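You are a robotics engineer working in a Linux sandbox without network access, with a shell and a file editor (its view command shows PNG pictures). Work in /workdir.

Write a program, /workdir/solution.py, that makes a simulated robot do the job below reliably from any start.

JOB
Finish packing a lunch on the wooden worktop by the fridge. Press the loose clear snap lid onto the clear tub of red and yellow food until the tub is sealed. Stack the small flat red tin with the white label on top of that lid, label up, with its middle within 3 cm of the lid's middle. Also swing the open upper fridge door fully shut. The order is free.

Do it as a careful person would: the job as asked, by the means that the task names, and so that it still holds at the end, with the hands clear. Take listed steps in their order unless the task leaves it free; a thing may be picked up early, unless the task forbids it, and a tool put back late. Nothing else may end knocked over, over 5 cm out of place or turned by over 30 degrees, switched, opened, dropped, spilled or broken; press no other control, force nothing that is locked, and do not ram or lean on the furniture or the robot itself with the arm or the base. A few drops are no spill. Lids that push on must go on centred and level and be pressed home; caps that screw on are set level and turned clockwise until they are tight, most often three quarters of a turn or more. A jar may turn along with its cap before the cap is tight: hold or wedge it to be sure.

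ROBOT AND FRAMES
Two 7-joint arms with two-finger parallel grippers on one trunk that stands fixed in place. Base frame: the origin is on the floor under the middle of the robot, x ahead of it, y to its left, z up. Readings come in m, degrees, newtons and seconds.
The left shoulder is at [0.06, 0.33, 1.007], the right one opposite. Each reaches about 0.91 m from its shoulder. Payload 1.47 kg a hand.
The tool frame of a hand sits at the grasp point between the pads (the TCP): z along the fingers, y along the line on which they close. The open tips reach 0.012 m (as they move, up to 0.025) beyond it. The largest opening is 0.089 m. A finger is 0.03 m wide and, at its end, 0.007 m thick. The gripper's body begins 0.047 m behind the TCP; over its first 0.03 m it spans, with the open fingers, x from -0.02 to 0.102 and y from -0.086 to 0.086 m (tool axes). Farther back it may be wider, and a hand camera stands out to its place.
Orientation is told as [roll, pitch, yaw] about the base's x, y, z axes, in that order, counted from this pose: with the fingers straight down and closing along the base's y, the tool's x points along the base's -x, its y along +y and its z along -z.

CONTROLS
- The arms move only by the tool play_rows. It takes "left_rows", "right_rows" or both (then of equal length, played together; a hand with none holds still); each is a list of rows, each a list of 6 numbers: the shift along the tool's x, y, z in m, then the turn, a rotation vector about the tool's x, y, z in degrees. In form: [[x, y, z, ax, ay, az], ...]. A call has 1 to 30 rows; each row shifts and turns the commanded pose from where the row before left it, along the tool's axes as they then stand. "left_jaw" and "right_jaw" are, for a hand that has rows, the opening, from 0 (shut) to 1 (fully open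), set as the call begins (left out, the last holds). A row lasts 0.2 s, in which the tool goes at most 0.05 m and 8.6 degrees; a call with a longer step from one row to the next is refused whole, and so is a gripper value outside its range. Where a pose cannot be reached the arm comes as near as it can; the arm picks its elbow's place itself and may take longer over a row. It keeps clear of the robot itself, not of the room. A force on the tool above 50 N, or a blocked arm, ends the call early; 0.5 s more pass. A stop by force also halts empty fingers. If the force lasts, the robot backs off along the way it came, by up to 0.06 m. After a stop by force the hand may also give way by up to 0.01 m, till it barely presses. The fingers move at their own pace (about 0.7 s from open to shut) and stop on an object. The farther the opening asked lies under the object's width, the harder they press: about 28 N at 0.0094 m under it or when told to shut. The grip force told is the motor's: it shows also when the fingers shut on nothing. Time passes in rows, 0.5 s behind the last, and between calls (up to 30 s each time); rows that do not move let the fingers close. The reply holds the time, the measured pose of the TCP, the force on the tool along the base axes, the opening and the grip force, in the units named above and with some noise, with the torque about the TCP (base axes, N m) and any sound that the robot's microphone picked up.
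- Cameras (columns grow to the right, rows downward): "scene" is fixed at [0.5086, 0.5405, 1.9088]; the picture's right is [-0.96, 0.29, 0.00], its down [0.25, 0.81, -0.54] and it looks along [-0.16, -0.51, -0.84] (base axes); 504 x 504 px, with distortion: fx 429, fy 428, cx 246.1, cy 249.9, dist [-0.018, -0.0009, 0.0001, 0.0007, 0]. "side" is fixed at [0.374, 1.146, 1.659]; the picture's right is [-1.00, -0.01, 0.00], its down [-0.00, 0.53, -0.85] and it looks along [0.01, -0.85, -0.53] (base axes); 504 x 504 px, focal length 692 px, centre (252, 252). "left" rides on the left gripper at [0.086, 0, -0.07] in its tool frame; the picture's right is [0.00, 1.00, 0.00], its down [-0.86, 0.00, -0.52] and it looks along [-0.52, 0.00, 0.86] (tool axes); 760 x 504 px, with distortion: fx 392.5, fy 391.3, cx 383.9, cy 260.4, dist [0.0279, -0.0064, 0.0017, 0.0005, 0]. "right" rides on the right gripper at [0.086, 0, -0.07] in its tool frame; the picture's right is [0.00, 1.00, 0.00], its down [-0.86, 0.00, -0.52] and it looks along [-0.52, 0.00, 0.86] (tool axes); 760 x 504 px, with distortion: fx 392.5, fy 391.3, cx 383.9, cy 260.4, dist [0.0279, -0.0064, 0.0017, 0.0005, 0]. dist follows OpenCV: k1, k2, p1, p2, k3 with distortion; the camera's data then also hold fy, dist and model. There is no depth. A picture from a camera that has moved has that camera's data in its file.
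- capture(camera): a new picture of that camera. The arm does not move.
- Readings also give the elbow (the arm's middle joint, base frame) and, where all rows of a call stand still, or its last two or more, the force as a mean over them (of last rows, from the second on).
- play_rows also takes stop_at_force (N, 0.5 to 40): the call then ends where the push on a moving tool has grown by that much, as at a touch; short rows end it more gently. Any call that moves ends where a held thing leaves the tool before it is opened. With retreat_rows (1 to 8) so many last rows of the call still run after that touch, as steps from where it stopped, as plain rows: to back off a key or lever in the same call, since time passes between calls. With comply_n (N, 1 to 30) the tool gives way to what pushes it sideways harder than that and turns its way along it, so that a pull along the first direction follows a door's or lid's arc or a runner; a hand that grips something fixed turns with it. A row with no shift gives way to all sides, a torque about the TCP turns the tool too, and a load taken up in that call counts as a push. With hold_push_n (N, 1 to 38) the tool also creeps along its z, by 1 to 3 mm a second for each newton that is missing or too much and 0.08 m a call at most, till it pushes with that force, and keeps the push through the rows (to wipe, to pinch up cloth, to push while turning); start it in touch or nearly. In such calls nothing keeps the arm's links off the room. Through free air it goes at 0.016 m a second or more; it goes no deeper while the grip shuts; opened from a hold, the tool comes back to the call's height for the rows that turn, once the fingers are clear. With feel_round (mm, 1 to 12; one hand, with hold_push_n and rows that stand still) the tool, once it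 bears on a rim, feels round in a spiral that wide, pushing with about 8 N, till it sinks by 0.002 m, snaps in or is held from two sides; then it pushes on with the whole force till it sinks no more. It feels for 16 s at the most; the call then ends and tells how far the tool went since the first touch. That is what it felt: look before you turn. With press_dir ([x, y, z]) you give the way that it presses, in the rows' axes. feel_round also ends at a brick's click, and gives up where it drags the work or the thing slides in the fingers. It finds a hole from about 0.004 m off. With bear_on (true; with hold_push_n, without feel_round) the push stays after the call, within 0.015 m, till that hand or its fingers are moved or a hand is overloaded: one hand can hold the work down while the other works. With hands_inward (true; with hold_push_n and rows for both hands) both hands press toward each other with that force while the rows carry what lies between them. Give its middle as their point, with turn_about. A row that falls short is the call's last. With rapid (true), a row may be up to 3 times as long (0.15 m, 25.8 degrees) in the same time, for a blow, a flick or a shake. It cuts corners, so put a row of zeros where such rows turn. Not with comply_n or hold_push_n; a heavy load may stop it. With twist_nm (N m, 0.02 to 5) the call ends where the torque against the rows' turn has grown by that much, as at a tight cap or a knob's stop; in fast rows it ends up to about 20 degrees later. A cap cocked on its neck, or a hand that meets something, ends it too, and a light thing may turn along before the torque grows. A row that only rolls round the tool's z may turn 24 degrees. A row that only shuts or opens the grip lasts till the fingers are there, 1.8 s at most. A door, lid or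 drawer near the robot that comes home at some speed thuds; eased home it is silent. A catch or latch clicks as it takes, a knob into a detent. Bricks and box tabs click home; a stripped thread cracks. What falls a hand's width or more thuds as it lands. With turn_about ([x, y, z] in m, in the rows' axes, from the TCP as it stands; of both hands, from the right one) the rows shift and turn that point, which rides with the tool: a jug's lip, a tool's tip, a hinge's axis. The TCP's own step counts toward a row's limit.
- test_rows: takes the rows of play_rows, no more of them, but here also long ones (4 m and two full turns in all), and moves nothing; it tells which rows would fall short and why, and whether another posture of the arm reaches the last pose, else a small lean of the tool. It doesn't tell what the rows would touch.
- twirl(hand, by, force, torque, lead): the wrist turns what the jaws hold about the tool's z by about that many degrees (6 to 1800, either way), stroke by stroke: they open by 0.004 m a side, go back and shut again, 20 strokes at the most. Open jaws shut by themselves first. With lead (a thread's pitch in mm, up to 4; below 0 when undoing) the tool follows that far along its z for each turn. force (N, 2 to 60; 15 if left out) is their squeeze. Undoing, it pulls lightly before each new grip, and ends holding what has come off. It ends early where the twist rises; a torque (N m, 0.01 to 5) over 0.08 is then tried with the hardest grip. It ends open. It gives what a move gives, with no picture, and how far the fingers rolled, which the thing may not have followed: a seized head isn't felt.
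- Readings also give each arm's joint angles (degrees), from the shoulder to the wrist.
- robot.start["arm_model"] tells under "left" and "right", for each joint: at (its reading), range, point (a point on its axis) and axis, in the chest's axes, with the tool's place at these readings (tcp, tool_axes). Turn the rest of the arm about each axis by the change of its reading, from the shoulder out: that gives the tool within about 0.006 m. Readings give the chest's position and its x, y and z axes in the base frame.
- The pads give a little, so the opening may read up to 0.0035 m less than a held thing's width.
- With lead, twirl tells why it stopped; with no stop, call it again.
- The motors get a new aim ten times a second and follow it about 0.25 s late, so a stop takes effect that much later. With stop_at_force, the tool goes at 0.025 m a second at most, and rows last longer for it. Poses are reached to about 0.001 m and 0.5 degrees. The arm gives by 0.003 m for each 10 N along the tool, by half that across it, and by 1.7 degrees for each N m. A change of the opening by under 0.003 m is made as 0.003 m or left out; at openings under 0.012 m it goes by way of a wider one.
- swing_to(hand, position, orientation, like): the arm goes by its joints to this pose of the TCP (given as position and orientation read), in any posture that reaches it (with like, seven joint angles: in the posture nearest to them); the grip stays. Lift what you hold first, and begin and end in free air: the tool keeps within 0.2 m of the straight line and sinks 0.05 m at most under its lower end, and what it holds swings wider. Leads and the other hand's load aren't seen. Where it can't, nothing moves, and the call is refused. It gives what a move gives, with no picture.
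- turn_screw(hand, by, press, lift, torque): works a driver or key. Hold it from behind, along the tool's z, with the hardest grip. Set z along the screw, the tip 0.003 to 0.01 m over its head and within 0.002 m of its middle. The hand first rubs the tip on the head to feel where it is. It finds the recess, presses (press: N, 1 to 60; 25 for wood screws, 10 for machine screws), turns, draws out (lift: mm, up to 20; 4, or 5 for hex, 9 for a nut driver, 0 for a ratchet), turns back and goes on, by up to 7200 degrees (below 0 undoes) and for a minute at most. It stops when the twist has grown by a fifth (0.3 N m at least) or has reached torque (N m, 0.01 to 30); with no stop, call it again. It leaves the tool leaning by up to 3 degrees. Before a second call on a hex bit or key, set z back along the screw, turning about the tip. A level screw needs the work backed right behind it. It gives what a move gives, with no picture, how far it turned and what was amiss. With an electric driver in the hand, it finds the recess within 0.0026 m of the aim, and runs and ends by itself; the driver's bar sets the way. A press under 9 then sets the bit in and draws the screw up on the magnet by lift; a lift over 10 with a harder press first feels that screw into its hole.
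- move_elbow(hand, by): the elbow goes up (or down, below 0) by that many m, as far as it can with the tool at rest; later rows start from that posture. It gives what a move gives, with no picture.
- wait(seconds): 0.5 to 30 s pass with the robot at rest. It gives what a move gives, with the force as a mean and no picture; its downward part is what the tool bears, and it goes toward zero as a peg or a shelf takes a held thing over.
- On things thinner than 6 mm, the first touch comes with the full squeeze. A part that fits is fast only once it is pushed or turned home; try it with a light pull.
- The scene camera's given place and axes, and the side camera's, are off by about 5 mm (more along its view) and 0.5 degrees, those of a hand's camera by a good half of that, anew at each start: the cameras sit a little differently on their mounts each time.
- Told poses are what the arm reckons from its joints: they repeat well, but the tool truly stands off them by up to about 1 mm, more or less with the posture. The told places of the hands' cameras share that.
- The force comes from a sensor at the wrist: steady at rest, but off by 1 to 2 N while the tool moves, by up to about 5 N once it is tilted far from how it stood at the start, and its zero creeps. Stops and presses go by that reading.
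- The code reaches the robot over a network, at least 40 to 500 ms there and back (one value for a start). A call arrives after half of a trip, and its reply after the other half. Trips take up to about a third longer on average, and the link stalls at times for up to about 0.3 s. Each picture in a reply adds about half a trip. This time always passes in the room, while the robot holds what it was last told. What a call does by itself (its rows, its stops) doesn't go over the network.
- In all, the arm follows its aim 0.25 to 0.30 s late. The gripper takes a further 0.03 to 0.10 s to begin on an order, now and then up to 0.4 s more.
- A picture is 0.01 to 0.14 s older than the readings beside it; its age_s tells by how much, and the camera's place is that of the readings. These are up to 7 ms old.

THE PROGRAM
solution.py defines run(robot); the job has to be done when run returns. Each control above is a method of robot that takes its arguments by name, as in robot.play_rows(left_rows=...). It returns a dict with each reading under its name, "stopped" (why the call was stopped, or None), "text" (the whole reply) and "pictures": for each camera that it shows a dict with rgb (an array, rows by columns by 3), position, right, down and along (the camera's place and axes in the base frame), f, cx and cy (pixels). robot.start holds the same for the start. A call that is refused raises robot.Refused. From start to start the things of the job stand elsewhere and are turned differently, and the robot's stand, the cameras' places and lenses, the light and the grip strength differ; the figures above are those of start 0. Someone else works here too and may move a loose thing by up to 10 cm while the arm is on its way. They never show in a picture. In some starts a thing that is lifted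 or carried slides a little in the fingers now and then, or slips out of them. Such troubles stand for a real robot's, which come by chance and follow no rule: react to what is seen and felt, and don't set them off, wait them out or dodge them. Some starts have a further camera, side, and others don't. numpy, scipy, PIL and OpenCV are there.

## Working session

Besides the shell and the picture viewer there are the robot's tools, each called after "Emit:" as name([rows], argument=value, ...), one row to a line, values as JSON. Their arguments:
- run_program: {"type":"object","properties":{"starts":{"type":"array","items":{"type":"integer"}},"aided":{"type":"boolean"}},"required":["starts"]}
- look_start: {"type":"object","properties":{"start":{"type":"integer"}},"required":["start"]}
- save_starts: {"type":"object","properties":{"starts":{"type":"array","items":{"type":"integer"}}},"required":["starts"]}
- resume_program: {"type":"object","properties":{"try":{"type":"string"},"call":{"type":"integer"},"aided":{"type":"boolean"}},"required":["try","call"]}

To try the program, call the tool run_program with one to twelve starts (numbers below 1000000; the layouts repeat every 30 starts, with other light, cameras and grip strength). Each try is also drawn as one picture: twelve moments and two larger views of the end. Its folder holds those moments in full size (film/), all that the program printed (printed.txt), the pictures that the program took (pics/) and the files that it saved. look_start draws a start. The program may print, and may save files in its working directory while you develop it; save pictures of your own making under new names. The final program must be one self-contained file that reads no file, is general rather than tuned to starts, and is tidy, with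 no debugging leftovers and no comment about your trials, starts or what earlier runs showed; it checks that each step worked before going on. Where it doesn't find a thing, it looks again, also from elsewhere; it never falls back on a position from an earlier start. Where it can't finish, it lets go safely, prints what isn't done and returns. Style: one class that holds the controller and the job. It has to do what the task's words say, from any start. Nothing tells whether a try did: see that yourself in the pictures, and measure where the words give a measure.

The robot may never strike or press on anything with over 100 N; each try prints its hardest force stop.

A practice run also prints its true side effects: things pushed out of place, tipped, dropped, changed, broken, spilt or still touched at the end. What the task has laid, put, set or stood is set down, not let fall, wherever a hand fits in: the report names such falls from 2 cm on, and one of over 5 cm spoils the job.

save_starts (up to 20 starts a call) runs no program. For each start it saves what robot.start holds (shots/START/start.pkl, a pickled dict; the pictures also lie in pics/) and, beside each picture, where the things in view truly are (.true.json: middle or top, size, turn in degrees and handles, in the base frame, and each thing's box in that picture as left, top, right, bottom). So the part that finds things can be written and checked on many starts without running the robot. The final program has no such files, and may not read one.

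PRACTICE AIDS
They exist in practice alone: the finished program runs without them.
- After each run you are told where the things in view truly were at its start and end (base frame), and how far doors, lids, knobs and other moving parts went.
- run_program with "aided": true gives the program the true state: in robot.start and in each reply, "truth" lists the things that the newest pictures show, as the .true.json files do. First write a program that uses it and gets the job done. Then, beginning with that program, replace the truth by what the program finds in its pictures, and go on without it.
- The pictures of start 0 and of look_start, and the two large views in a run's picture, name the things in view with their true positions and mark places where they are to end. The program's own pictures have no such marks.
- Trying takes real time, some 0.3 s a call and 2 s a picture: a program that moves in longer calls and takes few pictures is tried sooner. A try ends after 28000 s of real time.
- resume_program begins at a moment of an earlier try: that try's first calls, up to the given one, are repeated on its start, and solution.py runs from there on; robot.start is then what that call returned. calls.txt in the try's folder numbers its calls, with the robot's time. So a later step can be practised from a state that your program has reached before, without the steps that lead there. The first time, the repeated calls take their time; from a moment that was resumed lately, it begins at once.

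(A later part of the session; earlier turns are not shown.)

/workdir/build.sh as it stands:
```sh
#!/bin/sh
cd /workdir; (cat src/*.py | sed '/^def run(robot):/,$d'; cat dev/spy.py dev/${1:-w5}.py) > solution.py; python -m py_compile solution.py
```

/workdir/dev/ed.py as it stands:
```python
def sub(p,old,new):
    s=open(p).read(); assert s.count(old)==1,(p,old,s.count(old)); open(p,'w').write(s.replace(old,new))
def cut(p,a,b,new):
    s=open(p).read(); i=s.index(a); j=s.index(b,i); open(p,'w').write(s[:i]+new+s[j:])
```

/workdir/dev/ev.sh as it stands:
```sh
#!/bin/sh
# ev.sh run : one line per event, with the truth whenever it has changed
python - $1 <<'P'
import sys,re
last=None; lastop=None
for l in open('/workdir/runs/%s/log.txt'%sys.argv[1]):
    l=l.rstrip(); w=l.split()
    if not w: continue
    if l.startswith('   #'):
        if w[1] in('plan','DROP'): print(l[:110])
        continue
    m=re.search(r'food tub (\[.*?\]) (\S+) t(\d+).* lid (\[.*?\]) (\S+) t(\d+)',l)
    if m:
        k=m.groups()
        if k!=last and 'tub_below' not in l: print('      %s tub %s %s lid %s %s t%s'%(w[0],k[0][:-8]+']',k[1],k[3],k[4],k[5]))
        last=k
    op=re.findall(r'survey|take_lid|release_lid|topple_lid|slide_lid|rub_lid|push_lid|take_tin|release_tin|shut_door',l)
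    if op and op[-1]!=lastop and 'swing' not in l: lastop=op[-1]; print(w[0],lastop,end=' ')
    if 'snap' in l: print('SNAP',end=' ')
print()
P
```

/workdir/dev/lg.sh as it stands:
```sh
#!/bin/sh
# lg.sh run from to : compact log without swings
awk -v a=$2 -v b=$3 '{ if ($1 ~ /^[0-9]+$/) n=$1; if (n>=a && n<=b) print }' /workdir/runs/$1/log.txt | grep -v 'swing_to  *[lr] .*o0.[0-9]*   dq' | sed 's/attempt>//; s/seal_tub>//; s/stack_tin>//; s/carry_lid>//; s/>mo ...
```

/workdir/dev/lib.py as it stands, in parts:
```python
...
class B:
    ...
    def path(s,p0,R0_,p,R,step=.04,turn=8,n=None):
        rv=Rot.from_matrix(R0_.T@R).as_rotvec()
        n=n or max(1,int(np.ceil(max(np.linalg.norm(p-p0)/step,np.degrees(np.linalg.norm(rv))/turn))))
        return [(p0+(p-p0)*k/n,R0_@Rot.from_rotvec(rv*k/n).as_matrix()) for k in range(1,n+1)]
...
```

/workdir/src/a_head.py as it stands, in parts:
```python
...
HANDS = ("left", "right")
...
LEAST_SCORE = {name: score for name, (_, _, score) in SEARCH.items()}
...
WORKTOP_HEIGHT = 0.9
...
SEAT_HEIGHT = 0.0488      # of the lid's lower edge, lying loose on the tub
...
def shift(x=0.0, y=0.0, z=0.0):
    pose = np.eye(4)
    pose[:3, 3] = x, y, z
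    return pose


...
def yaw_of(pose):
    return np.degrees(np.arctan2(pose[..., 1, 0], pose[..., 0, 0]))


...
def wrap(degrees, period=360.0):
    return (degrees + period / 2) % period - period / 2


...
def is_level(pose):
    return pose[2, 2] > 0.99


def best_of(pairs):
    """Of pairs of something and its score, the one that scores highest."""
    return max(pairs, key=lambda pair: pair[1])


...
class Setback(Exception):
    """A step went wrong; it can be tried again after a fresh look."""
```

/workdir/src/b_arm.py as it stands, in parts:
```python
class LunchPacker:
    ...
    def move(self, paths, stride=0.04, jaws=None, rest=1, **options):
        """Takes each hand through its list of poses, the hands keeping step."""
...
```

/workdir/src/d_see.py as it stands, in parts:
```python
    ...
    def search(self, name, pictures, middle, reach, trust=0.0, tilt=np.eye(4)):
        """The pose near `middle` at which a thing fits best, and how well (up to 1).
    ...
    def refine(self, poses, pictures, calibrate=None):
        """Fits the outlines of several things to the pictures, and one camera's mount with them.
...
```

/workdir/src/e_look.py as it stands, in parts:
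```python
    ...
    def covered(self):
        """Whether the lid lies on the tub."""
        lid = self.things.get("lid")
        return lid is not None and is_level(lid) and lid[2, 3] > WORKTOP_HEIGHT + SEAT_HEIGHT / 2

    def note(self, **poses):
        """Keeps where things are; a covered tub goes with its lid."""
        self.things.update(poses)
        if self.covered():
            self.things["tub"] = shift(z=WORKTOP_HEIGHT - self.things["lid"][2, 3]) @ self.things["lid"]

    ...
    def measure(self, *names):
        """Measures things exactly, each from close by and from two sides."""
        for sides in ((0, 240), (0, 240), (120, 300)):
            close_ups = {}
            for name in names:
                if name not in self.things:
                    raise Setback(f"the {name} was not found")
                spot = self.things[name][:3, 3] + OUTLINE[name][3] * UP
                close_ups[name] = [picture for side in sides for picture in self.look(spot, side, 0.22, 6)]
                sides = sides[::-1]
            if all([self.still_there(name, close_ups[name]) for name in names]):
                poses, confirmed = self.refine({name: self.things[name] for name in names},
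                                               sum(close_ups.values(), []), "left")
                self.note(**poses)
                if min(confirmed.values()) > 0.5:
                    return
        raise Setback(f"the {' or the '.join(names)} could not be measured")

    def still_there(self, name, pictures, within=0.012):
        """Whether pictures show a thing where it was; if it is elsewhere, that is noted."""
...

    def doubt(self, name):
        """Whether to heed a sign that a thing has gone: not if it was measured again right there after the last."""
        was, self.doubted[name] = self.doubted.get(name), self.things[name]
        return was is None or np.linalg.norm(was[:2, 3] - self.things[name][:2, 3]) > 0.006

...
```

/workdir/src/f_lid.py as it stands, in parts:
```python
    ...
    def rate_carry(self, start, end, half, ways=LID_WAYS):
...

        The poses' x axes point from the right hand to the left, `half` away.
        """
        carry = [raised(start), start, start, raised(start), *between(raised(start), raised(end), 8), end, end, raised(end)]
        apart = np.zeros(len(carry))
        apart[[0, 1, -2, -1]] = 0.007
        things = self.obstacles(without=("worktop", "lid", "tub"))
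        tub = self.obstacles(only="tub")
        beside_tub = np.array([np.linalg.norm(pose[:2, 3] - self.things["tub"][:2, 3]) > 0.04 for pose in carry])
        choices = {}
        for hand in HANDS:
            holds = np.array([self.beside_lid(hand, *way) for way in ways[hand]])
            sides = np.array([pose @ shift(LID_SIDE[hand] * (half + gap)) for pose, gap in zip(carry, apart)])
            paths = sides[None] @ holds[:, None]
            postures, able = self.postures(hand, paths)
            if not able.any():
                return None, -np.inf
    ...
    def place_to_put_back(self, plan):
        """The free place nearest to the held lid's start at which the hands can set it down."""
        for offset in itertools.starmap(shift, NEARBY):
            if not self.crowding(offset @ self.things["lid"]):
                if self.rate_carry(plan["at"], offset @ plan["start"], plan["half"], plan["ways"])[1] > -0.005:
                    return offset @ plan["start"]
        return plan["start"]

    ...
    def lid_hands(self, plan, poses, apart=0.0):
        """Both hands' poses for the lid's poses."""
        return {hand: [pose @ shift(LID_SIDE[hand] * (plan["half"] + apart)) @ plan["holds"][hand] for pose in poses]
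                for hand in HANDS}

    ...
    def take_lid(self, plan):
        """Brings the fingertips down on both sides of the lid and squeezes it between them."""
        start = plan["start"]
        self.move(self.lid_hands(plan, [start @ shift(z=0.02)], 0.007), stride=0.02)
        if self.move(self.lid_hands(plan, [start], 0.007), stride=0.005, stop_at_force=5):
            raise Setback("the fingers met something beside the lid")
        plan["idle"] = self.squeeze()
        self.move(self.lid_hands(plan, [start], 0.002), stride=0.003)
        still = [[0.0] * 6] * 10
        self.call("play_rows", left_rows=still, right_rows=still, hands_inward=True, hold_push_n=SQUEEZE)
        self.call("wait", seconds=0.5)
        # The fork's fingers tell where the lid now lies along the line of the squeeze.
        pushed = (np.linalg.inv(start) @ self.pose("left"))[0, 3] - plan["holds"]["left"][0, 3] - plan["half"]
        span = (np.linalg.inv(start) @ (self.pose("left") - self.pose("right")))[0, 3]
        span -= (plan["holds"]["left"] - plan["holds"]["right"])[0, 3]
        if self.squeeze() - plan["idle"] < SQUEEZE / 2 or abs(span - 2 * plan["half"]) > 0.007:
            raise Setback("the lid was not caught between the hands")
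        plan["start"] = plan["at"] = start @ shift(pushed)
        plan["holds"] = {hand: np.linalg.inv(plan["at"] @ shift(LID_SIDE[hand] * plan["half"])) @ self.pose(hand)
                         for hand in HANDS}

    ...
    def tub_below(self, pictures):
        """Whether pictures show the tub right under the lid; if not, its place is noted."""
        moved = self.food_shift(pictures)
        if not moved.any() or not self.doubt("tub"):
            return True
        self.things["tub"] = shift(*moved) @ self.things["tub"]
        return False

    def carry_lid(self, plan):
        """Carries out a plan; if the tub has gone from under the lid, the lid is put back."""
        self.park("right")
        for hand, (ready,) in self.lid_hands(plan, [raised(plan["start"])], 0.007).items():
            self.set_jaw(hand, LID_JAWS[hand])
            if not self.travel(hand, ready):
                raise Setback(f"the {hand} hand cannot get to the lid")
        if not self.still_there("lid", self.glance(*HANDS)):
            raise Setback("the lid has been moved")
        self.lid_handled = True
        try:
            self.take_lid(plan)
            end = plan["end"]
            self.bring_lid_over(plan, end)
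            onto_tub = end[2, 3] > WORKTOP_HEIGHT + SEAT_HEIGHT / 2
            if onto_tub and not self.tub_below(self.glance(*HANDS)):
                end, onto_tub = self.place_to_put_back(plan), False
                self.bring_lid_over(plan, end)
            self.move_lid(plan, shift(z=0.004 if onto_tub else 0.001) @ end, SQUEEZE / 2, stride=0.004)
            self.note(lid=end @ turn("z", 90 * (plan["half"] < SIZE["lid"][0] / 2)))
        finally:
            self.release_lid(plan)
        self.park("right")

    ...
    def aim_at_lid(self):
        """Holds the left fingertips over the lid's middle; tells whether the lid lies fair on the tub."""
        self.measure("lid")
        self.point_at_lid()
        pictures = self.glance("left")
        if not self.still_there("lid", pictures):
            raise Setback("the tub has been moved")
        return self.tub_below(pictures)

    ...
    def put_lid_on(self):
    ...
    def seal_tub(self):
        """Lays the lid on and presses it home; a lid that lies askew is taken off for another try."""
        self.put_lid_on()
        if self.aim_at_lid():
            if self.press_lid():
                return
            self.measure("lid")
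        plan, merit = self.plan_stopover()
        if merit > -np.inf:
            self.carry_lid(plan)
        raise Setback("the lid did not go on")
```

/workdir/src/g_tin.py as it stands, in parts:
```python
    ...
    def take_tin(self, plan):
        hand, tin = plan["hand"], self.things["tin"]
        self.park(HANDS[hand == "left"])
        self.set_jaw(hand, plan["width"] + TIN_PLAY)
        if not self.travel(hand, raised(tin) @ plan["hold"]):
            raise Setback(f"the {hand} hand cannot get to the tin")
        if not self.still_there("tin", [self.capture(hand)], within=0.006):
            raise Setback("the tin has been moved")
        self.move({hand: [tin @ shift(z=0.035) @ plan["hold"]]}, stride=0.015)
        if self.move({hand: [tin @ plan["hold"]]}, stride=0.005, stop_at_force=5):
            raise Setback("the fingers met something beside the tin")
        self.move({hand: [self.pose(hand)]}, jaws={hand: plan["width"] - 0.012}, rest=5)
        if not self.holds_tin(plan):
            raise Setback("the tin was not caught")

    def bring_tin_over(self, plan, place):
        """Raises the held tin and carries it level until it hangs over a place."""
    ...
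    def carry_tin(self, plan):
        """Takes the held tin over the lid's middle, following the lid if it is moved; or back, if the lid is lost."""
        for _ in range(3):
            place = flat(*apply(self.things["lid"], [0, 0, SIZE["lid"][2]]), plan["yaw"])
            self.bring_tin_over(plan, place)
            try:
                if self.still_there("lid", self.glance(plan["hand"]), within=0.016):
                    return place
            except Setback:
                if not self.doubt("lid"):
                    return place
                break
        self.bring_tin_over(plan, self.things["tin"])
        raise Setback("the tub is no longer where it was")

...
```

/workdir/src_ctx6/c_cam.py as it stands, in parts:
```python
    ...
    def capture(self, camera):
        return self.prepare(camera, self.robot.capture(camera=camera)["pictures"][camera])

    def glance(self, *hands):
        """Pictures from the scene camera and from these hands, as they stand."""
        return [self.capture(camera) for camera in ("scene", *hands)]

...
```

```bash
cd /workdir; python - <<'P'
import sys; sys.path.insert(0,'dev')
from ed import *
cut('src/e_look.py','            if all([self.still_there(','    def doubt(self','''            seen = {name: self.find_again(name, close_ups[name]) for name in names}
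            if any(pose is None for pose in seen.values()):
                break
            if all(seen[name] is self.things[name] for name in names):
                seen, confirmed = self.refine(seen, sum(close_ups.values(), []), "left")
                if min(confirmed.values()) > 0.5:
                    return self.note(**seen)
            self.note(**seen)
        raise Setback(f"the {' or the '.join(names)} could not be measured")

    def find_again(self, name, pictures, within=0.012):
        """A thing's pose as pictures show it: the noted one itself if they agree with it, None if they show none."""
        was = self.things[name]
        pose, score = self.search(name, pictures, was[:3, 3], 0.12, trust=0.3 if name == "tin" else 0.6)
        if (score > 0.1 and np.linalg.norm(pose[:2, 3] - was[:2, 3]) < within
                and abs(wrap(yaw_of(pose) - yaw_of(was), 180)) < 8):
            return was
        return pose if score > LEAST_SCORE[name] else None

    def expect(self, name, pictures, within=0.012):
        """Makes sure, just before a thing is touched, that it has not been moved."""
        if self.find_again(name, pictures, within) is not self.things[name] and self.doubt(name):
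            raise Setback(f"the {name} is no longer where it was")

''')
sub('src/f_lid.py','''        if not self.still_there("lid", self.glance(*HANDS)):
            raise Setback("the lid has been moved")
''','''        self.expect("lid", self.glance(*HANDS))
''')
sub('src/f_lid.py','''        if not self.still_there("lid", pictures):
            raise Setback("the tub has been moved")
''','''        self.expect("lid", pictures)
''')
sub('src/g_tin.py','''        if not self.still_there("tin", [self.capture(hand)], within=0.006):
            raise Setback("the tin has been moved")
''','''        self.expect("tin", [self.capture(hand)], within=0.006)
''')
cut('src/g_tin.py','''            try:
                if self.still_there("lid"''','        self.bring_tin_over(plan, self.things["tin"])','''            lid = self.find_again("lid", self.glance(plan["hand"]), within=0.016)
            if lid is self.things["lid"] or lid is None and not self.doubt("lid"):
                return place
            if lid is None:
                break
            self.note(lid=lid)
''')
sub('src/f_lid.py','''np.array([np.linalg.norm(pose[:2, 3] - self.things["tub"][:2, 3]) > 0.04 for pose in carry])''','''[not on_tub(pose) for pose in carry]''')
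sub('src/f_lid.py','''        self.put_lid_on()
        if self.aim''','''        if self.covered():      # the tub has not been measured since, so any sign counts
            self.doubted.pop("tub", None)
        self.put_lid_on()
        if self.aim''')
sub('src/f_lid.py','''            onto_tub = end[2, 3] > WORKTOP_HEIGHT + SEAT_HEIGHT / 2
            if onto_tub and not self.tub_below(self.glance(*HANDS)):
                end, onto_tub = self.place_to_put_back(plan), False
''','''            if is_high(end) and not self.tub_below(self.glance(*HANDS)):
                end = self.place_to_put_back(plan)
''')
sub('src/f_lid.py','0.004 if onto_tub else','0.004 if is_high(end) else')
sub('src/f_lid.py','[not on_tub(pose) for pose in carry]','[not is_high(pose) for pose in carry]')
sub('src/e_look.py','is_level(lid) and lid[2, 3] > WORKTOP_HEIGHT + SEAT_HEIGHT / 2','is_level(lid) and is_high(lid)')
sub('src/a_head.py','''def best_of(pairs):''','''def is_high(lid):
    """Whether a pose of the lid is on or over the tub rather than on the worktop."""
    return lid[2, 3] > WORKTOP_HEIGHT + SEAT_HEIGHT / 2


def best_of(pairs):''')
P
grep -n still_there src/*.py; sed -n '/def measure/,/def find_again/p' src/e_look.py; ./build.sh w11
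```

```text
    def measure(self, *names):
        """Measures things exactly, each from close by and from two sides."""
        for sides in ((0, 240), (0, 240), (120, 300)):
            close_ups = {}
            for name in names:
                if name not in self.things:
                    raise Setback(f"the {name} was not found")
                spot = self.things[name][:3, 3] + OUTLINE[name][3] * UP
                close_ups[name] = [picture for side in sides for picture in self.look(spot, side, 0.22, 6)]
                sides = sides[::-1]
            seen = {name: self.find_again(name, close_ups[name]) for name in names}
            if any(pose is None for pose in seen.values()):
                break
            if all(seen[name] is self.things[name] for name in names):
                seen, confirmed = self.refine(seen, sum(close_ups.values(), []), "left")
                if min(confirmed.values()) > 0.5:
                    return self.note(**seen)
            self.note(**seen)
        raise Setback(f"the {' or the '.join(names)} could not be measured")

    def find_again(self, name, pictures, within=0.012):
```

Emit:
run_program(starts=[158,170,173,174,175,179], aided=true)

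```text
start 158: the program ran to its end; ended at 404 s after 197 calls; force stops 0; side effects: none; picture: runs/044_start158/film.png
truly, at the start (base frame, m): fridge door middle [0.704, -0.657, 1.262], turned to 35.0 degrees (shut 0.0, open 112.0); food tub middle [0.537, 0.201, 0.927], turned 107.0 degrees; tea tin middle [0.617, -0.053, 0.913], turned -7.0 degrees; lid middle [0.368, 0.297, 0.905], turned 45.0 degrees; bin bag roll middle [0.654, 0.271, 0.922], turned 135.0 degrees
truly, at the end (base frame, m): fridge door middle [0.791, -0.506, 1.262], turned to 0.0 degrees (shut 0.0, open 112.0); food tub middle [0.493, 0.268, 0.927], turned 109.0 degrees; tea tin middle [0.617, -0.053, 0.913], turned -7.0 degrees; lid middle [0.493, 0.268, 0.952], turned 110.0 degrees; bin bag roll middle [0.654, 0.271, 0.922], turned 135.0 degrees; utensil unit top drawer middle [0.54, 0.311, 0.767], slid to 0.0 (shut 0.0, open 0.384); minute timer knob middle [0.528, 0.639, 0.889], turned to 0.0 degrees (shut 0.0, open 300.0)
truly, parts that move: fridge door turns from 0 (shut) to 112 (open) degrees: 35 at the start, -0 to 35 on the way, 0 at the end; utensil unit top drawer slides from 0 (shut) to 384 (open) mm: 0 at the start, 0 to 0 on the way, 0 at the end; minute timer knob turns from 0 (shut) to 300 (open) degrees: 0 at the start, 0 to 0 on the way, 0 at the end; utensil unit middle drawer slides from 0 (shut) to 384 (open) mm: 0 at the start, 0 to 0 on the way, 0 at the end; contact grill lid turns from 0 (shut) to 98 (open) degrees: -0 at the start, -0 to -0 on the way, -0 at the end
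Setback (seal the tub): test drop 0.020
Setback (seal the tub): the lid was not caught between the hands

start 170: the program ran to its end; ended at 442 s after 217 calls; force stops 0; side effects: none; picture: runs/044_start170/film.png
truly, at the start (base frame, m): fridge door middle [0.669, -0.622, 1.262], turned to 35.0 degrees (shut 0.0, open 112.0); food tub middle [0.542, 0.167, 0.927], turned 37.0 degrees; tea tin middle [0.678, 0.035, 0.913], turned -138.0 degrees; lid middle [0.332, 0.332, 0.905], turned 45.0 degrees
truly, at the end (base frame, m): fridge door middle [0.755, -0.471, 1.262], turned to 0.0 degrees (shut 0.0, open 112.0); food tub middle [0.535, 0.165, 0.927], turned 37.0 degrees; tea tin middle [0.678, 0.035, 0.913], turned -138.0 degrees; lid middle [0.535, 0.165, 0.952], turned 36.0 degrees; bin bag roll middle [0.633, 0.357, 0.922], turned 135.0 degrees; utensil unit top drawer middle [0.505, 0.346, 0.767], slid to 0.0 (shut 0.0, open 0.384)
truly, parts that move: fridge door turns from 0 (shut) to 112 (open) degrees: 35 at the start, -0 to 35 on the way, 0 at the end; utensil unit top drawer slides from 0 (shut) to 384 (open) mm: 0 at the start, 0 to 0 on the way, 0 at the end; minute timer knob turns from 0 (shut) to 300 (open) degrees: 0 at the start, 0 to 0 on the way, 0 at the end; contact grill dial turns from 0 (shut) to 160 (open) degrees: 0 at the start, 0 to 0 on the way, 0 at the end; utensil unit middle drawer slides from 0 (shut) to 384 (open) mm: 0 at the start, 0 to 0 on the way, 0 at the end; warming drawer knob turns from 0 (shut) to 80 (open) degrees: 0 at the start, 0 to 0 on the way, 0 at the end; contact grill lid turns from 0 (shut) to 98 (open) degrees: -0 at the start, -0 to -0 on the way, -0 at the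 end; grill knob turns from 0 (shut) to 160 (open) degrees: -0 at the start, -0 to -0 on the way, -0 at the end
Setback (seal the tub): test drop 0.035
Setback (seal the tub): the lid is no longer where it was
Setback (seal the tub): the lid did not go on

start 173: the program ran to its end; ended at 527 s after 279 calls; force stops 0; side effects: none; picture: runs/044_start173/film.png
truly, at the start (base frame, m): fridge door middle [0.669, -0.693, 1.262], turned to 35.0 degrees (shut 0.0, open 112.0); food tub middle [0.491, 0.152, 0.927], turned -9.0 degrees; tea tin middle [0.579, -0.053, 0.913], turned -51.0 degrees; lid middle [0.332, 0.262, 0.905], turned 45.0 degrees
truly, at the end (base frame, m): fridge door middle [0.755, -0.542, 1.262], turned to 0.0 degrees (shut 0.0, open 112.0); food tub middle [0.492, 0.152, 0.927], turned -9.0 degrees; tea tin middle [0.579, -0.053, 0.913], turned -51.0 degrees; lid middle [0.502, 0.132, 0.957], turned -16.0 degrees; bin bag roll middle [0.627, 0.245, 0.922], turned 135.0 degrees; minute timer knob middle [0.493, 0.603, 0.889], turned to 0.0 degrees (shut 0.0, open 300.0); utensil unit top drawer middle [0.505, 0.275, 0.767], slid to 0.0 (shut 0.0, open 0.384)
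truly, parts that move: fridge door turns from 0 (shut) to 112 (open) degrees: 35 at the start, -0 to 35 on the way, 0 at the end; utensil unit top drawer slides from 0 (shut) to 384 (open) mm: 0 at the start, 0 to 0 on the way, 0 at the end; tea cupboard door turns from 0 (shut) to 88 (open) degrees: 0 at the start, 0 to 0 on the way, 0 at the end; minute timer knob turns from 0 (shut) to 300 (open) degrees: 0 at the start, 0 to 0 on the way, 0 at the end; contact grill dial turns from 0 (shut) to 160 (open) degrees: 0 at the start, 0 to 0 on the way, 0 at the end; warming drawer knob turns from 0 (shut) to 80 (open) degrees: -0 at the start, -0 to -0 on the way, -0 at the end; utensil unit middle drawer slides from 0 (shut) to 384 (open) mm: 0 at the start, 0 to 0 on the way, 0 at the end
Setback (seal the tub): test drop 0.020
Setback (seal the tub): the fingers met something beside the lid
Setback (seal the tub): the fingers met something beside the lid
Setback (seal the tub): the fingers met something beside the lid
Setback (seal the tub): the fingers met something beside the lid
Setback (seal the tub): the fingers met something beside the lid
NOT DONE (seal the tub): the fingers met something beside the lid
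NOT DONE (stack the tin): the tub is not sealed

start 174: the program ran to its end; ended at 460 s after 252 calls; force stops 0; side effects: none; picture: runs/044_start174/film.png
truly, at the start (base frame, m): fridge door middle [0.669, -0.622, 1.262], turned to 35.0 degrees (shut 0.0, open 112.0); food tub middle [0.47, 0.225, 0.927], turned 80.0 degrees; tea tin middle [0.617, 0.114, 0.913], turned 81.0 degrees; lid middle [0.332, 0.332, 0.905], turned 45.0 degrees; caddy lid middle [0.733, 0.242, 0.968], turned 45.0 degrees
truly, at the end (base frame, m): fridge door middle [0.755, -0.471, 1.262], turned to 0.0 degrees (shut 0.0, open 112.0); food tub middle [0.471, 0.223, 0.927], turned 80.0 degrees; tea tin middle [0.617, 0.114, 0.913], turned 81.0 degrees; lid middle [0.471, 0.223, 0.952], turned 80.0 degrees; bin bag roll middle [0.606, 0.384, 0.922], turned 135.0 degrees; caddy lid middle [0.733, 0.242, 0.968], turned 45.0 degrees
truly, parts that move: fridge door turns from 0 (shut) to 112 (open) degrees: 35 at the start, -0 to 35 on the way, 0 at the end; warming drawer knob turns from 0 (shut) to 80 (open) degrees: -0 at the start, -0 to -0 on the way, -0 at the end; contact grill lid turns from 0 (shut) to 98 (open) degrees: -0 at the start, -0 to -0 on the way, -0 at the end; minute timer knob turns from 0 (shut) to 300 (open) degrees: 0 at the start, 0 to 0 on the way, 0 at the end
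Setback (seal the tub): test drop 0.035
Setback (seal the tub): the lid was not caught between the hands
Setback (seal the tub): the lid did not go on

start 175: the program ran to its end; ended at 413 s after 187 calls; force stops 0; side effects: none; picture: runs/044_start175/film.png
truly, at the start (base frame, m): fridge door middle [0.669, -0.622, 1.262], turned to 35.0 degrees (shut 0.0, open 112.0); food tub middle [0.484, 0.223, 0.927], turned 45.0 degrees; tea tin middle [0.522, 0.076, 0.913], turned -52.0 degrees; lid middle [0.332, 0.332, 0.905], turned 45.0 degrees
truly, at the end (base frame, m): fridge door middle [0.755, -0.471, 1.262], turned to 0.0 degrees (shut 0.0, open 112.0); food tub middle [0.487, 0.221, 0.927], turned 45.0 degrees; tea tin middle [0.522, 0.076, 0.913], turned -52.0 degrees; lid middle [0.487, 0.221, 0.952], turned 44.0 degrees; bin bag roll middle [0.626, 0.364, 0.922], turned 135.0 degrees
truly, parts that move: fridge door turns from 0 (shut) to 112 (open) degrees: 35 at the start, -0 to 35 on the way, 0 at the end; contact grill lid turns from 0 (shut) to 98 (open) degrees: -0 at the start, -0 to -0 on the way, -0 at the end
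Setback (seal the tub): test drop 0.050
Setback (seal the tub): the lid did not go on

start 179: the program ran to its end; ended at 531 s after 293 calls; force stops 0; side effects: none; picture: runs/044_start179/film.png
truly, at the start (base frame, m): fridge door middle [0.669, -0.622, 1.262], turned to 35.0 degrees (shut 0.0, open 112.0); food tub middle [0.472, 0.187, 0.927], turned 165.0 degrees; tea tin middle [0.601, 0.014, 0.913], turned 178.0 degrees; lid middle [0.332, 0.332, 0.905], turned 45.0 degrees
truly, at the end (base frame, m): fridge door middle [0.755, -0.471, 1.262], turned to 0.0 degrees (shut 0.0, open 112.0); food tub middle [0.466, 0.189, 0.927], turned 165.0 degrees; tea tin middle [0.601, 0.014, 0.913], turned 178.0 degrees; lid middle [0.466, 0.189, 0.952], turned -15.0 degrees; bin bag roll middle [0.672, 0.361, 0.922], turned 135.0 degrees; utensil unit top drawer middle [0.505, 0.346, 0.767], slid to 0.0 (shut 0.0, open 0.384)
truly, parts that move: fridge door turns from 0 (shut) to 112 (open) degrees: 35 at the start, -0 to 35 on the way, 0 at the end; utensil unit top drawer slides from 0 (shut) to 384 (open) mm: 0 at the start, 0 to 0 on the way, 0 at the end; tea cupboard door turns from 0 (shut) to 88 (open) degrees: 0 at the start, 0 to 0 on the way, 0 at the end; mug cupboard door turns from 0 (shut) to 88 (open) degrees: 0 at the start, 0 to 0 on the way, 0 at the end; minute timer knob turns from 0 (shut) to 300 (open) degrees: 0 at the start, 0 to 0 on the way, 0 at the end; warming drawer knob turns from 0 (shut) to 80 (open) degrees: -0 at the start, -0 to -0 on the way, -0 at the end; contact grill dial turns from 0 (shut) to 160 (open) degrees: 0 at the start, 0 to 0 on the way, 0 at the end; grill knob turns from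 0 (shut) to 160 (open) degrees: -0 at the start, -0 to -0 on the way, -0 at the end
Setback (seal the tub): test drop 0.050
Setback (seal the tub): the fingers met something beside the lid
Setback (seal the tub): the fingers met something beside the lid
Setback (seal the tub): the fingers met something beside the lid
Setback (seal the tub): the lid did not go on
```

```bash
cd /workdir; grep -n 'take_lid.*stopped' runs/044_start17[39]/log.txt | sed 's/attempt>seal_tub>//' | cut -c1-250 | head -8; python - <<'P'
import sys; sys.path.insert(0,'dev')
from ed import *
sub('src/f_lid.py','''        if self.move(self.lid_hands(plan, [start], 0.007), stride=0.005, stop_at_force=5):
            raise Setback("the fingers met something beside the lid")
''','''        stopped = self.move(self.lid_hands(plan, [start], 0.007), stride=0.005, stop_at_force=5)
        if stopped and is_high(start):      # the tub's rim stands out beside a lid that lies askew
            plan["holds"] = {hand: shift(z=0.0035 * (hand in stopped)) @ hold for hand, hold in plan["holds"].items()}
            stopped = self.move(self.lid_hands(plan, [start], 0.007), stride=0.005, stop_at_force=5)
        if stopped:
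            raise Setback("the fingers met something beside the lid")
''')
P
./build.sh w11
```

```text
runs/044_start173/log.txt:153:93 t178 carry_lid>take_lid>move play_rows {'stop_at_force': 5} l [0.3929, 0.1638, 0.9771] F[-0.4, -0.4, 0.4] o0.0452 r [0.6017, 0.1067, 0.9793] F[0.2, 0.1, 0.1] o0.0000 stopped in row 6 (left hand): the force on the tool
runs/044_start173/log.txt:230:129 t245 carry_lid>take_lid>move play_rows {'stop_at_force': 5} l [0.3928, 0.1632, 0.9772] F[-0.4, 0.0, 0.4] o0.0448 r [0.6018, 0.1072, 0.9823] F[0.2, 0.0, -0.3] o0.0000 stopped in row 5 (left hand): the force on the too
runs/044_start173/log.txt:307:165 t311 carry_lid>take_lid>move play_rows {'stop_at_force': 5} l [0.3932, 0.1644, 0.9769] F[-0.4, 0.0, 0.8] o0.0448 r [0.6024, 0.1053, 0.9804] F[0.4, -0.2, 0.1] o0.0000 stopped in row 6 (left hand): the force on the too
runs/044_start173/log.txt:384:201 t378 carry_lid>take_lid>move play_rows {'stop_at_force': 5} l [0.3931, 0.1637, 0.9772] F[-0.8, 0.0, 1.4] o0.0452 r [0.6023, 0.1063, 0.9802] F[0.1, -0.2, -0.4] o0.0000 stopped in row 6 (left hand): the force on the to
runs/044_start173/log.txt:461:237 t448 carry_lid>take_lid>move play_rows {'stop_at_force': 5} l [0.3929, 0.1638, 0.977] F[-0.2, 0.0, 0.2] o0.0452 r [0.602, 0.1058, 0.9815] F[0.2, -0.2, -0.2] o0.0000 stopped in row 5 (left hand): the force on the tool
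runs/044_start173/log.txt:538:273 t517 carry_lid>take_lid>move play_rows {'stop_at_force': 5} l [0.3939, 0.1631, 0.977] F[-0.4, 0.2, 0.8] o0.0452 r [0.6012, 0.1063, 0.9795] F[0.3, 0.2, 0.3] o0.0000 stopped in row 6 (left hand): the force on the tool 
runs/044_start179/log.txt:155:95 t175 carry_lid>take_lid>move play_rows {'stop_at_force': 5} l [0.5432, 0.1209, 0.9769] F[0.0, 0.0, 0.3] o0.0451 r [0.3304, 0.1815, 0.9822] F[0.1, -0.3, -1.1] o0.0000 stopped in row 5 (left hand): the force on the tool
runs/044_start179/log.txt:232:131 t241 carry_lid>take_lid>move play_rows {'stop_at_force': 5} l [0.5432, 0.1211, 0.9767] F[-0.5, 0.7, 1.0] o0.0444 r [0.3335, 0.1796, 0.981] F[-0.3, -0.3, -0.6] o0.0000 stopped in row 6 (left hand): the force on the to
```

Emit:
run_program(starts=[173,179], aided=true)

```text
start 173: the program ran to its end; ended at 293 s after 152 calls; force stops 0; side effects: none; picture: runs/045_start173/film.png
truly, at the start (base frame, m): fridge door middle [0.669, -0.693, 1.262], turned to 35.0 degrees (shut 0.0, open 112.0); food tub middle [0.491, 0.152, 0.927], turned -9.0 degrees; tea tin middle [0.579, -0.053, 0.913], turned -51.0 degrees; lid middle [0.332, 0.262, 0.905], turned 45.0 degrees
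truly, at the end (base frame, m): fridge door middle [0.755, -0.542, 1.262], turned to 0.0 degrees (shut 0.0, open 112.0); food tub middle [0.413, 0.21, 0.927], turned -8.0 degrees; tea tin middle [0.579, -0.053, 0.913], turned -51.0 degrees; lid middle [0.413, 0.21, 0.952], turned -8.0 degrees; bin bag roll middle [0.627, 0.245, 0.922], turned 135.0 degrees; minute timer knob middle [0.493, 0.603, 0.889], turned to 0.0 degrees (shut 0.0, open 300.0); utensil unit top drawer middle [0.505, 0.275, 0.767], slid to 0.0 (shut 0.0, open 0.384)
truly, parts that move: fridge door turns from 0 (shut) to 112 (open) degrees: 35 at the start, -0 to 35 on the way, 0 at the end; utensil unit top drawer slides from 0 (shut) to 384 (open) mm: 0 at the start, 0 to 0 on the way, 0 at the end; tea cupboard door turns from 0 (shut) to 88 (open) degrees: 0 at the start, 0 to 0 on the way, 0 at the end; minute timer knob turns from 0 (shut) to 300 (open) degrees: 0 at the start, 0 to 0 on the way, 0 at the end; contact grill dial turns from 0 (shut) to 160 (open) degrees: 0 at the start, 0 to 0 on the way, 0 at the end; warming drawer knob turns from 0 (shut) to 80 (open) degrees: -0 at the start, -0 to -0 on the way, -0 at the end; utensil unit middle drawer slides from 0 (shut) to 384 (open) mm: 0 at the start, 0 to 0 on the way, 0 at the end
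Setback (seal the tub): test drop 0.020

start 179: the program ran to its end; ended at 326 s after 186 calls; force stops 0; side effects: none; picture: runs/045_start179/film.png
truly, at the start (base frame, m): fridge door middle [0.669, -0.622, 1.262], turned to 35.0 degrees (shut 0.0, open 112.0); food tub middle [0.472, 0.187, 0.927], turned 165.0 degrees; tea tin middle [0.601, 0.014, 0.913], turned 178.0 degrees; lid middle [0.332, 0.332, 0.905], turned 45.0 degrees
truly, at the end (base frame, m): fridge door middle [0.755, -0.471, 1.262], turned to 0.0 degrees (shut 0.0, open 112.0); food tub middle [0.474, 0.186, 0.927], turned 165.0 degrees; tea tin middle [0.601, 0.014, 0.913], turned 178.0 degrees; lid middle [0.474, 0.186, 0.952], turned -15.0 degrees; bin bag roll middle [0.672, 0.361, 0.922], turned 135.0 degrees; utensil unit top drawer middle [0.505, 0.346, 0.767], slid to 0.0 (shut 0.0, open 0.384)
truly, parts that move: fridge door turns from 0 (shut) to 112 (open) degrees: 35 at the start, -0 to 35 on the way, 0 at the end; utensil unit top drawer slides from 0 (shut) to 384 (open) mm: 0 at the start, 0 to 0 on the way, 0 at the end; tea cupboard door turns from 0 (shut) to 88 (open) degrees: 0 at the start, 0 to 0 on the way, 0 at the end; mug cupboard door turns from 0 (shut) to 88 (open) degrees: 0 at the start, 0 to 0 on the way, 0 at the end; minute timer knob turns from 0 (shut) to 300 (open) degrees: 0 at the start, 0 to 0 on the way, 0 at the end; warming drawer knob turns from 0 (shut) to 80 (open) degrees: -0 at the start, -0 to -0 on the way, -0 at the end; contact grill dial turns from 0 (shut) to 160 (open) degrees: 0 at the start, 0 to 0 on the way, 0 at the end; grill knob turns from 0 (shut) to 160 (open) degrees: -0 at the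 start, -0 to -0 on the way, -0 at the end
Setback (seal the tub): test drop 0.050
Setback (seal the tub): the lid did not go on
```

```bash
cd /workdir; dev/ev.sh 045_start173; dev/ev.sh 045_start179; dev/lg.sh 045_start173 78 108 190 | grep -v swing
```

```text
1 survey       3 tub [0.491, 0.152] -9.0 lid [0.332, 0.262, 0.905] 45.0 t0
11 shut_door    # plan half 0.09 psi 45>-9 [0.4922 0.1516 0.9488] [-0. -0.  0.] [ -3. -22.  90.]
43 take_lid    # DROP 0.02 [ 0.008  -0.0183] -7.758894225203942
59 release_lid 63 survey       66 tub [0.412, 0.212] -8.0 lid [0.502, 0.132, 0.941] -12.0 t22
74 topple_lid       81 tub [0.412, 0.212] -8.0 lid [0.545, 0.087, 0.905] -20.0 t0
81 survey    # plan half 0.062 psi 71>82 [0.4128 0.2118 0.9488] [-0. -0.  0.] [-3. -0. 90.]
107 take_lid       121 tub [0.408, 0.215] -9.0 lid [0.413, 0.211, 0.963] -8.0 t1
125 release_lid       130 tub [0.408, 0.215] -9.0 lid [0.413, 0.211, 0.957] -8.0 t4
139 rub_lid 143 push_lid SNAP 
1 survey       3 tub [0.472, 0.187] 165.0 lid [0.332, 0.332, 0.905] 45.0 t0
11 shut_door    # plan half 0.09 psi 45>-15 [0.4718 0.1867 0.9488] [-0. -0.  0.] [ -3. -35.  90.]
45 take_lid    # DROP 0.05 [-0.038  -0.0325] -2.02109461664317
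61 release_lid 65 survey       68 tub [0.472, 0.187] 165.0 lid [0.435, 0.152, 0.955] -16.0 t6
   # plan half 0.09 psi -17>-8 [0.4809 0.3373 0.9   ] [-0. -0.  0.] [-11. -35.  90.]
94 take_lid 110 release_lid 116 survey       119 tub [0.472, 0.187] 165.0 lid [0.483, 0.337, 0.905] -7.0 t0
   # plan half 0.09 psi -7>-15 [0.4718 0.1869 0.9488] [-0. -0.  0.] [-11. -35.  90.]
145 take_lid       158 tub [0.472, 0.187] 165.0 lid [0.472, 0.188, 0.964] -15.0 t1
162 release_lid       169 tub [0.473, 0.186] 165.0 lid [0.473, 0.186, 0.953] -15.0 t0
178 rub_lid 179 push_lid SNAP 
81 put_lid_on>survey>look left tub [0.412,0.212,0.927] -8.0 t0 tin [0.579,-0.053,0.913] -51.0 t0 lid [0.545,0.087,0.905] -20.0 t0
83 put_lid_on>survey>look left tub [0.412,0.212,0.927] -8.0 t0 tin [0.579,-0.053,0.913] -51.0 t0 lid [0.545,0.087,0.905] -20.0 t0
86 put_lid_on>survey>look left tub [0.412,0.212,0.927] -8.0 t0 tin [0.579,-0.053,0.913] -51.0 t0 lid [0.545,0.087,0.905] -20.0 t0
   # search worktop [0.517  0.2279 0.9   ] 45.5 score 0.61
   # search lid [0.547  0.0869 0.9   ] 159.3 score 0.71
   # search tub [0.412  0.2159 0.9   ] 171.9 score 0.56
   # search roll [0.628  0.2459 0.9   ] 135.4 score 0.88
   # search caddy [0.751  0.1049 0.9   ] 44.2 score 0.53
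   # search lid [0.658  0.2639 0.9488] 134.2 score 0.12
   # search lid [0.535  0.0929 0.9244] 159.3 score 0.24
   # search lid [0.5467 0.0869 0.9131] 161.0 score 0.49
   # search lid [0.5434 0.0886 0.915 ] 159.8 score 0.42
   # search lid [0.544  0.087  0.9168] 159.6 score 0.36
   # search lid [0.5454 0.0867 0.9181] 158.5 score 0.34
   # search lid [0.5467 0.0869 0.9181] -21.1 score 0.37
   # search lid [0.5476 0.0885 0.9168] -18.1 score 0.41
   # search lid [0.544  0.0899 0.915 ] -20.4 score 0.51
   # search lid [0.5496 0.0867 0.9125] -21.5 score 0.51
   # search lid [0.5542 0.0839 0.922 ] 159.8 score 0.32
   # search lid [0.5516 0.084  0.9281] 162.3 score 0.24
   # search lid [0.544  0.0874 0.9329] 158.9 score 0.26
   # search lid [0.5429 0.0892 0.9342] 162.2 score 0.28
   # search lid [0.5432 0.0899 0.9342] -20.2 score 0.28
   # search lid [0.5433 0.0884 0.9317] -17.7 score 0.26
   # search lid [0.55   0.0846 0.9268] -23.1 score 0.30
   # search lid [0.5549 0.0857 0.922 ] -22.2 score 0.29
   # search lid [0.5641 0.0809 0.9229] 159.9 score 0.20
   # search lid [0.5563 0.0887 0.9353] 161.4 score 0.19
   # search lid [0.544  0.0929 0.9441] 159.3 score 0.25
   # search lid [0.5367 0.0912 0.9458] 162.8 score 0.19
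   # search lid [0.535  0.0959 0.9441] -15.1 score 0.19
   # search lid [0.5239 0.0902 0.937 ] -18.6 score 0.16
   # search lid [0.553  0.0783 0.9335] -22.5 score 0.17
   # search lid [0.5555 0.0893 0.9317] -29.6 score 0.19
   # refine lid [0.5454 0.0861 0.9   ] 160.4 c0.99 tub [0.4115 0.2126 0.9   ] 171.8 c0.94 worktop [0.517  0.2278 0.9   ] 45.1 c0.80
87 put_lid_on>survey>find_things>align_scene scene tub [0.412,0.212,0.927] -8.0 t0 tin [0.579,-0.053,0.913] -51.0 t0 lid [0.545,0.087,0.905] -20.0 t0
   # search worktop [0.511  0.2338 0.9   ] 45.5 score 0.51
   # refine lid [0.5454 0.0861 0.9   ] 160.4 c0.99 tub [0.4117 0.2124 0.9   ] 171.6 c0.89 worktop [0.517  0.2277 0.9   ] 45.1 c0.83
   # search tin [ 0.58   -0.0541  0.9   ] 128.9 score 0.61
   # search tin [0.4744 0.0151 0.9094] 0.0 score -0.00
89 put_lid_on>plan_to_tub>measure>look left tub [0.412,0.212,0.927] -8.0 t0 tin [0.579,-0.053,0.913] -51.0 t0 lid [0.545,0.087,0.905] -20.0 t0
92 put_lid_on>plan_to_tub>measure>look left tub [0.412,0.212,0.927] -8.0 t0 tin [0.579,-0.053,0.913] -51.0 t0 lid [0.545,0.087,0.905] -20.0 t0
94 put_lid_on>plan_to_tub>measure>look left tub [0.412,0.212,0.927] -8.0 t0 tin [0.579,-0.053,0.913] -51.0 t0 lid [0.545,0.087,0.905] -20.0 t0
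97 put_lid_on>plan_to_tub>measure>look left tub [0.412,0.212,0.927] -8.0 t0 tin [0.579,-0.053,0.913] -51.0 t0 lid [0.545,0.087,0.905] -20.0 t0
   # search lid [0.5454 0.0861 0.9   ] 161.4 score 0.79
   # search tub [0.4115 0.2126 0.9   ] 171.9 score 0.85
   # refine lid [0.5455 0.0864 0.9   ] 160.6 c1.00 tub [0.4128 0.2118 0.9   ] 171.8 c1.00
   # plan half 0.062 psi 71>82 [0.4128 0.2118 0.9488] [-0. -0.  0.] [-3. -0. 90.]
99 t205 put_lid_on>set_jaw  l [0.3851,0.1862,1.0557] F[-0.2,-0.1,0.3] o0.0452   
104 put_lid_on>glance scene tub [0.412,0.212,0.927] -8.0 t0 tin [0.579,-0.053,0.913] -51.0 t0 lid [0.545,0.087,0.905] -20.0 t0
105 put_lid_on>glance left tub [0.412,0.212,0.927] -8.0 t0 tin [0.579,-0.053,0.913] -51.0 t0 lid [0.545,0.087,0.905] -20.0 t0
106 put_lid_on>glance right tub [0.412,0.212,0.927] -8.0 t0 tin [0.579,-0.053,0.913] -51.0 t0 lid [0.545,0.087,0.905] -20.0 t0
   # search lid [0.5455 0.0864 0.9   ] 159.3 score 0.69
107 t216 put_lid_on>take_lid  l [0.5739,0.1655,0.9458] F[-0.4,-0.2,0.2] o0.0452 r [0.5203,0.014,0.9469] F[0.4,0.3,-0.1] o0.0000   
108 t217 put_lid_on>take_lid {'stop_at_force': 5} l [0.5736,0.1653,0.9251] F[-0.4,-0.2,0.2] o0.0452 r [0.5201,0.0141,0.9266] F[0.1,-0.1,0.1] o0.0000   
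```

```bash
cd /workdir; ./build.sh w5
```

```text
(no output)
```

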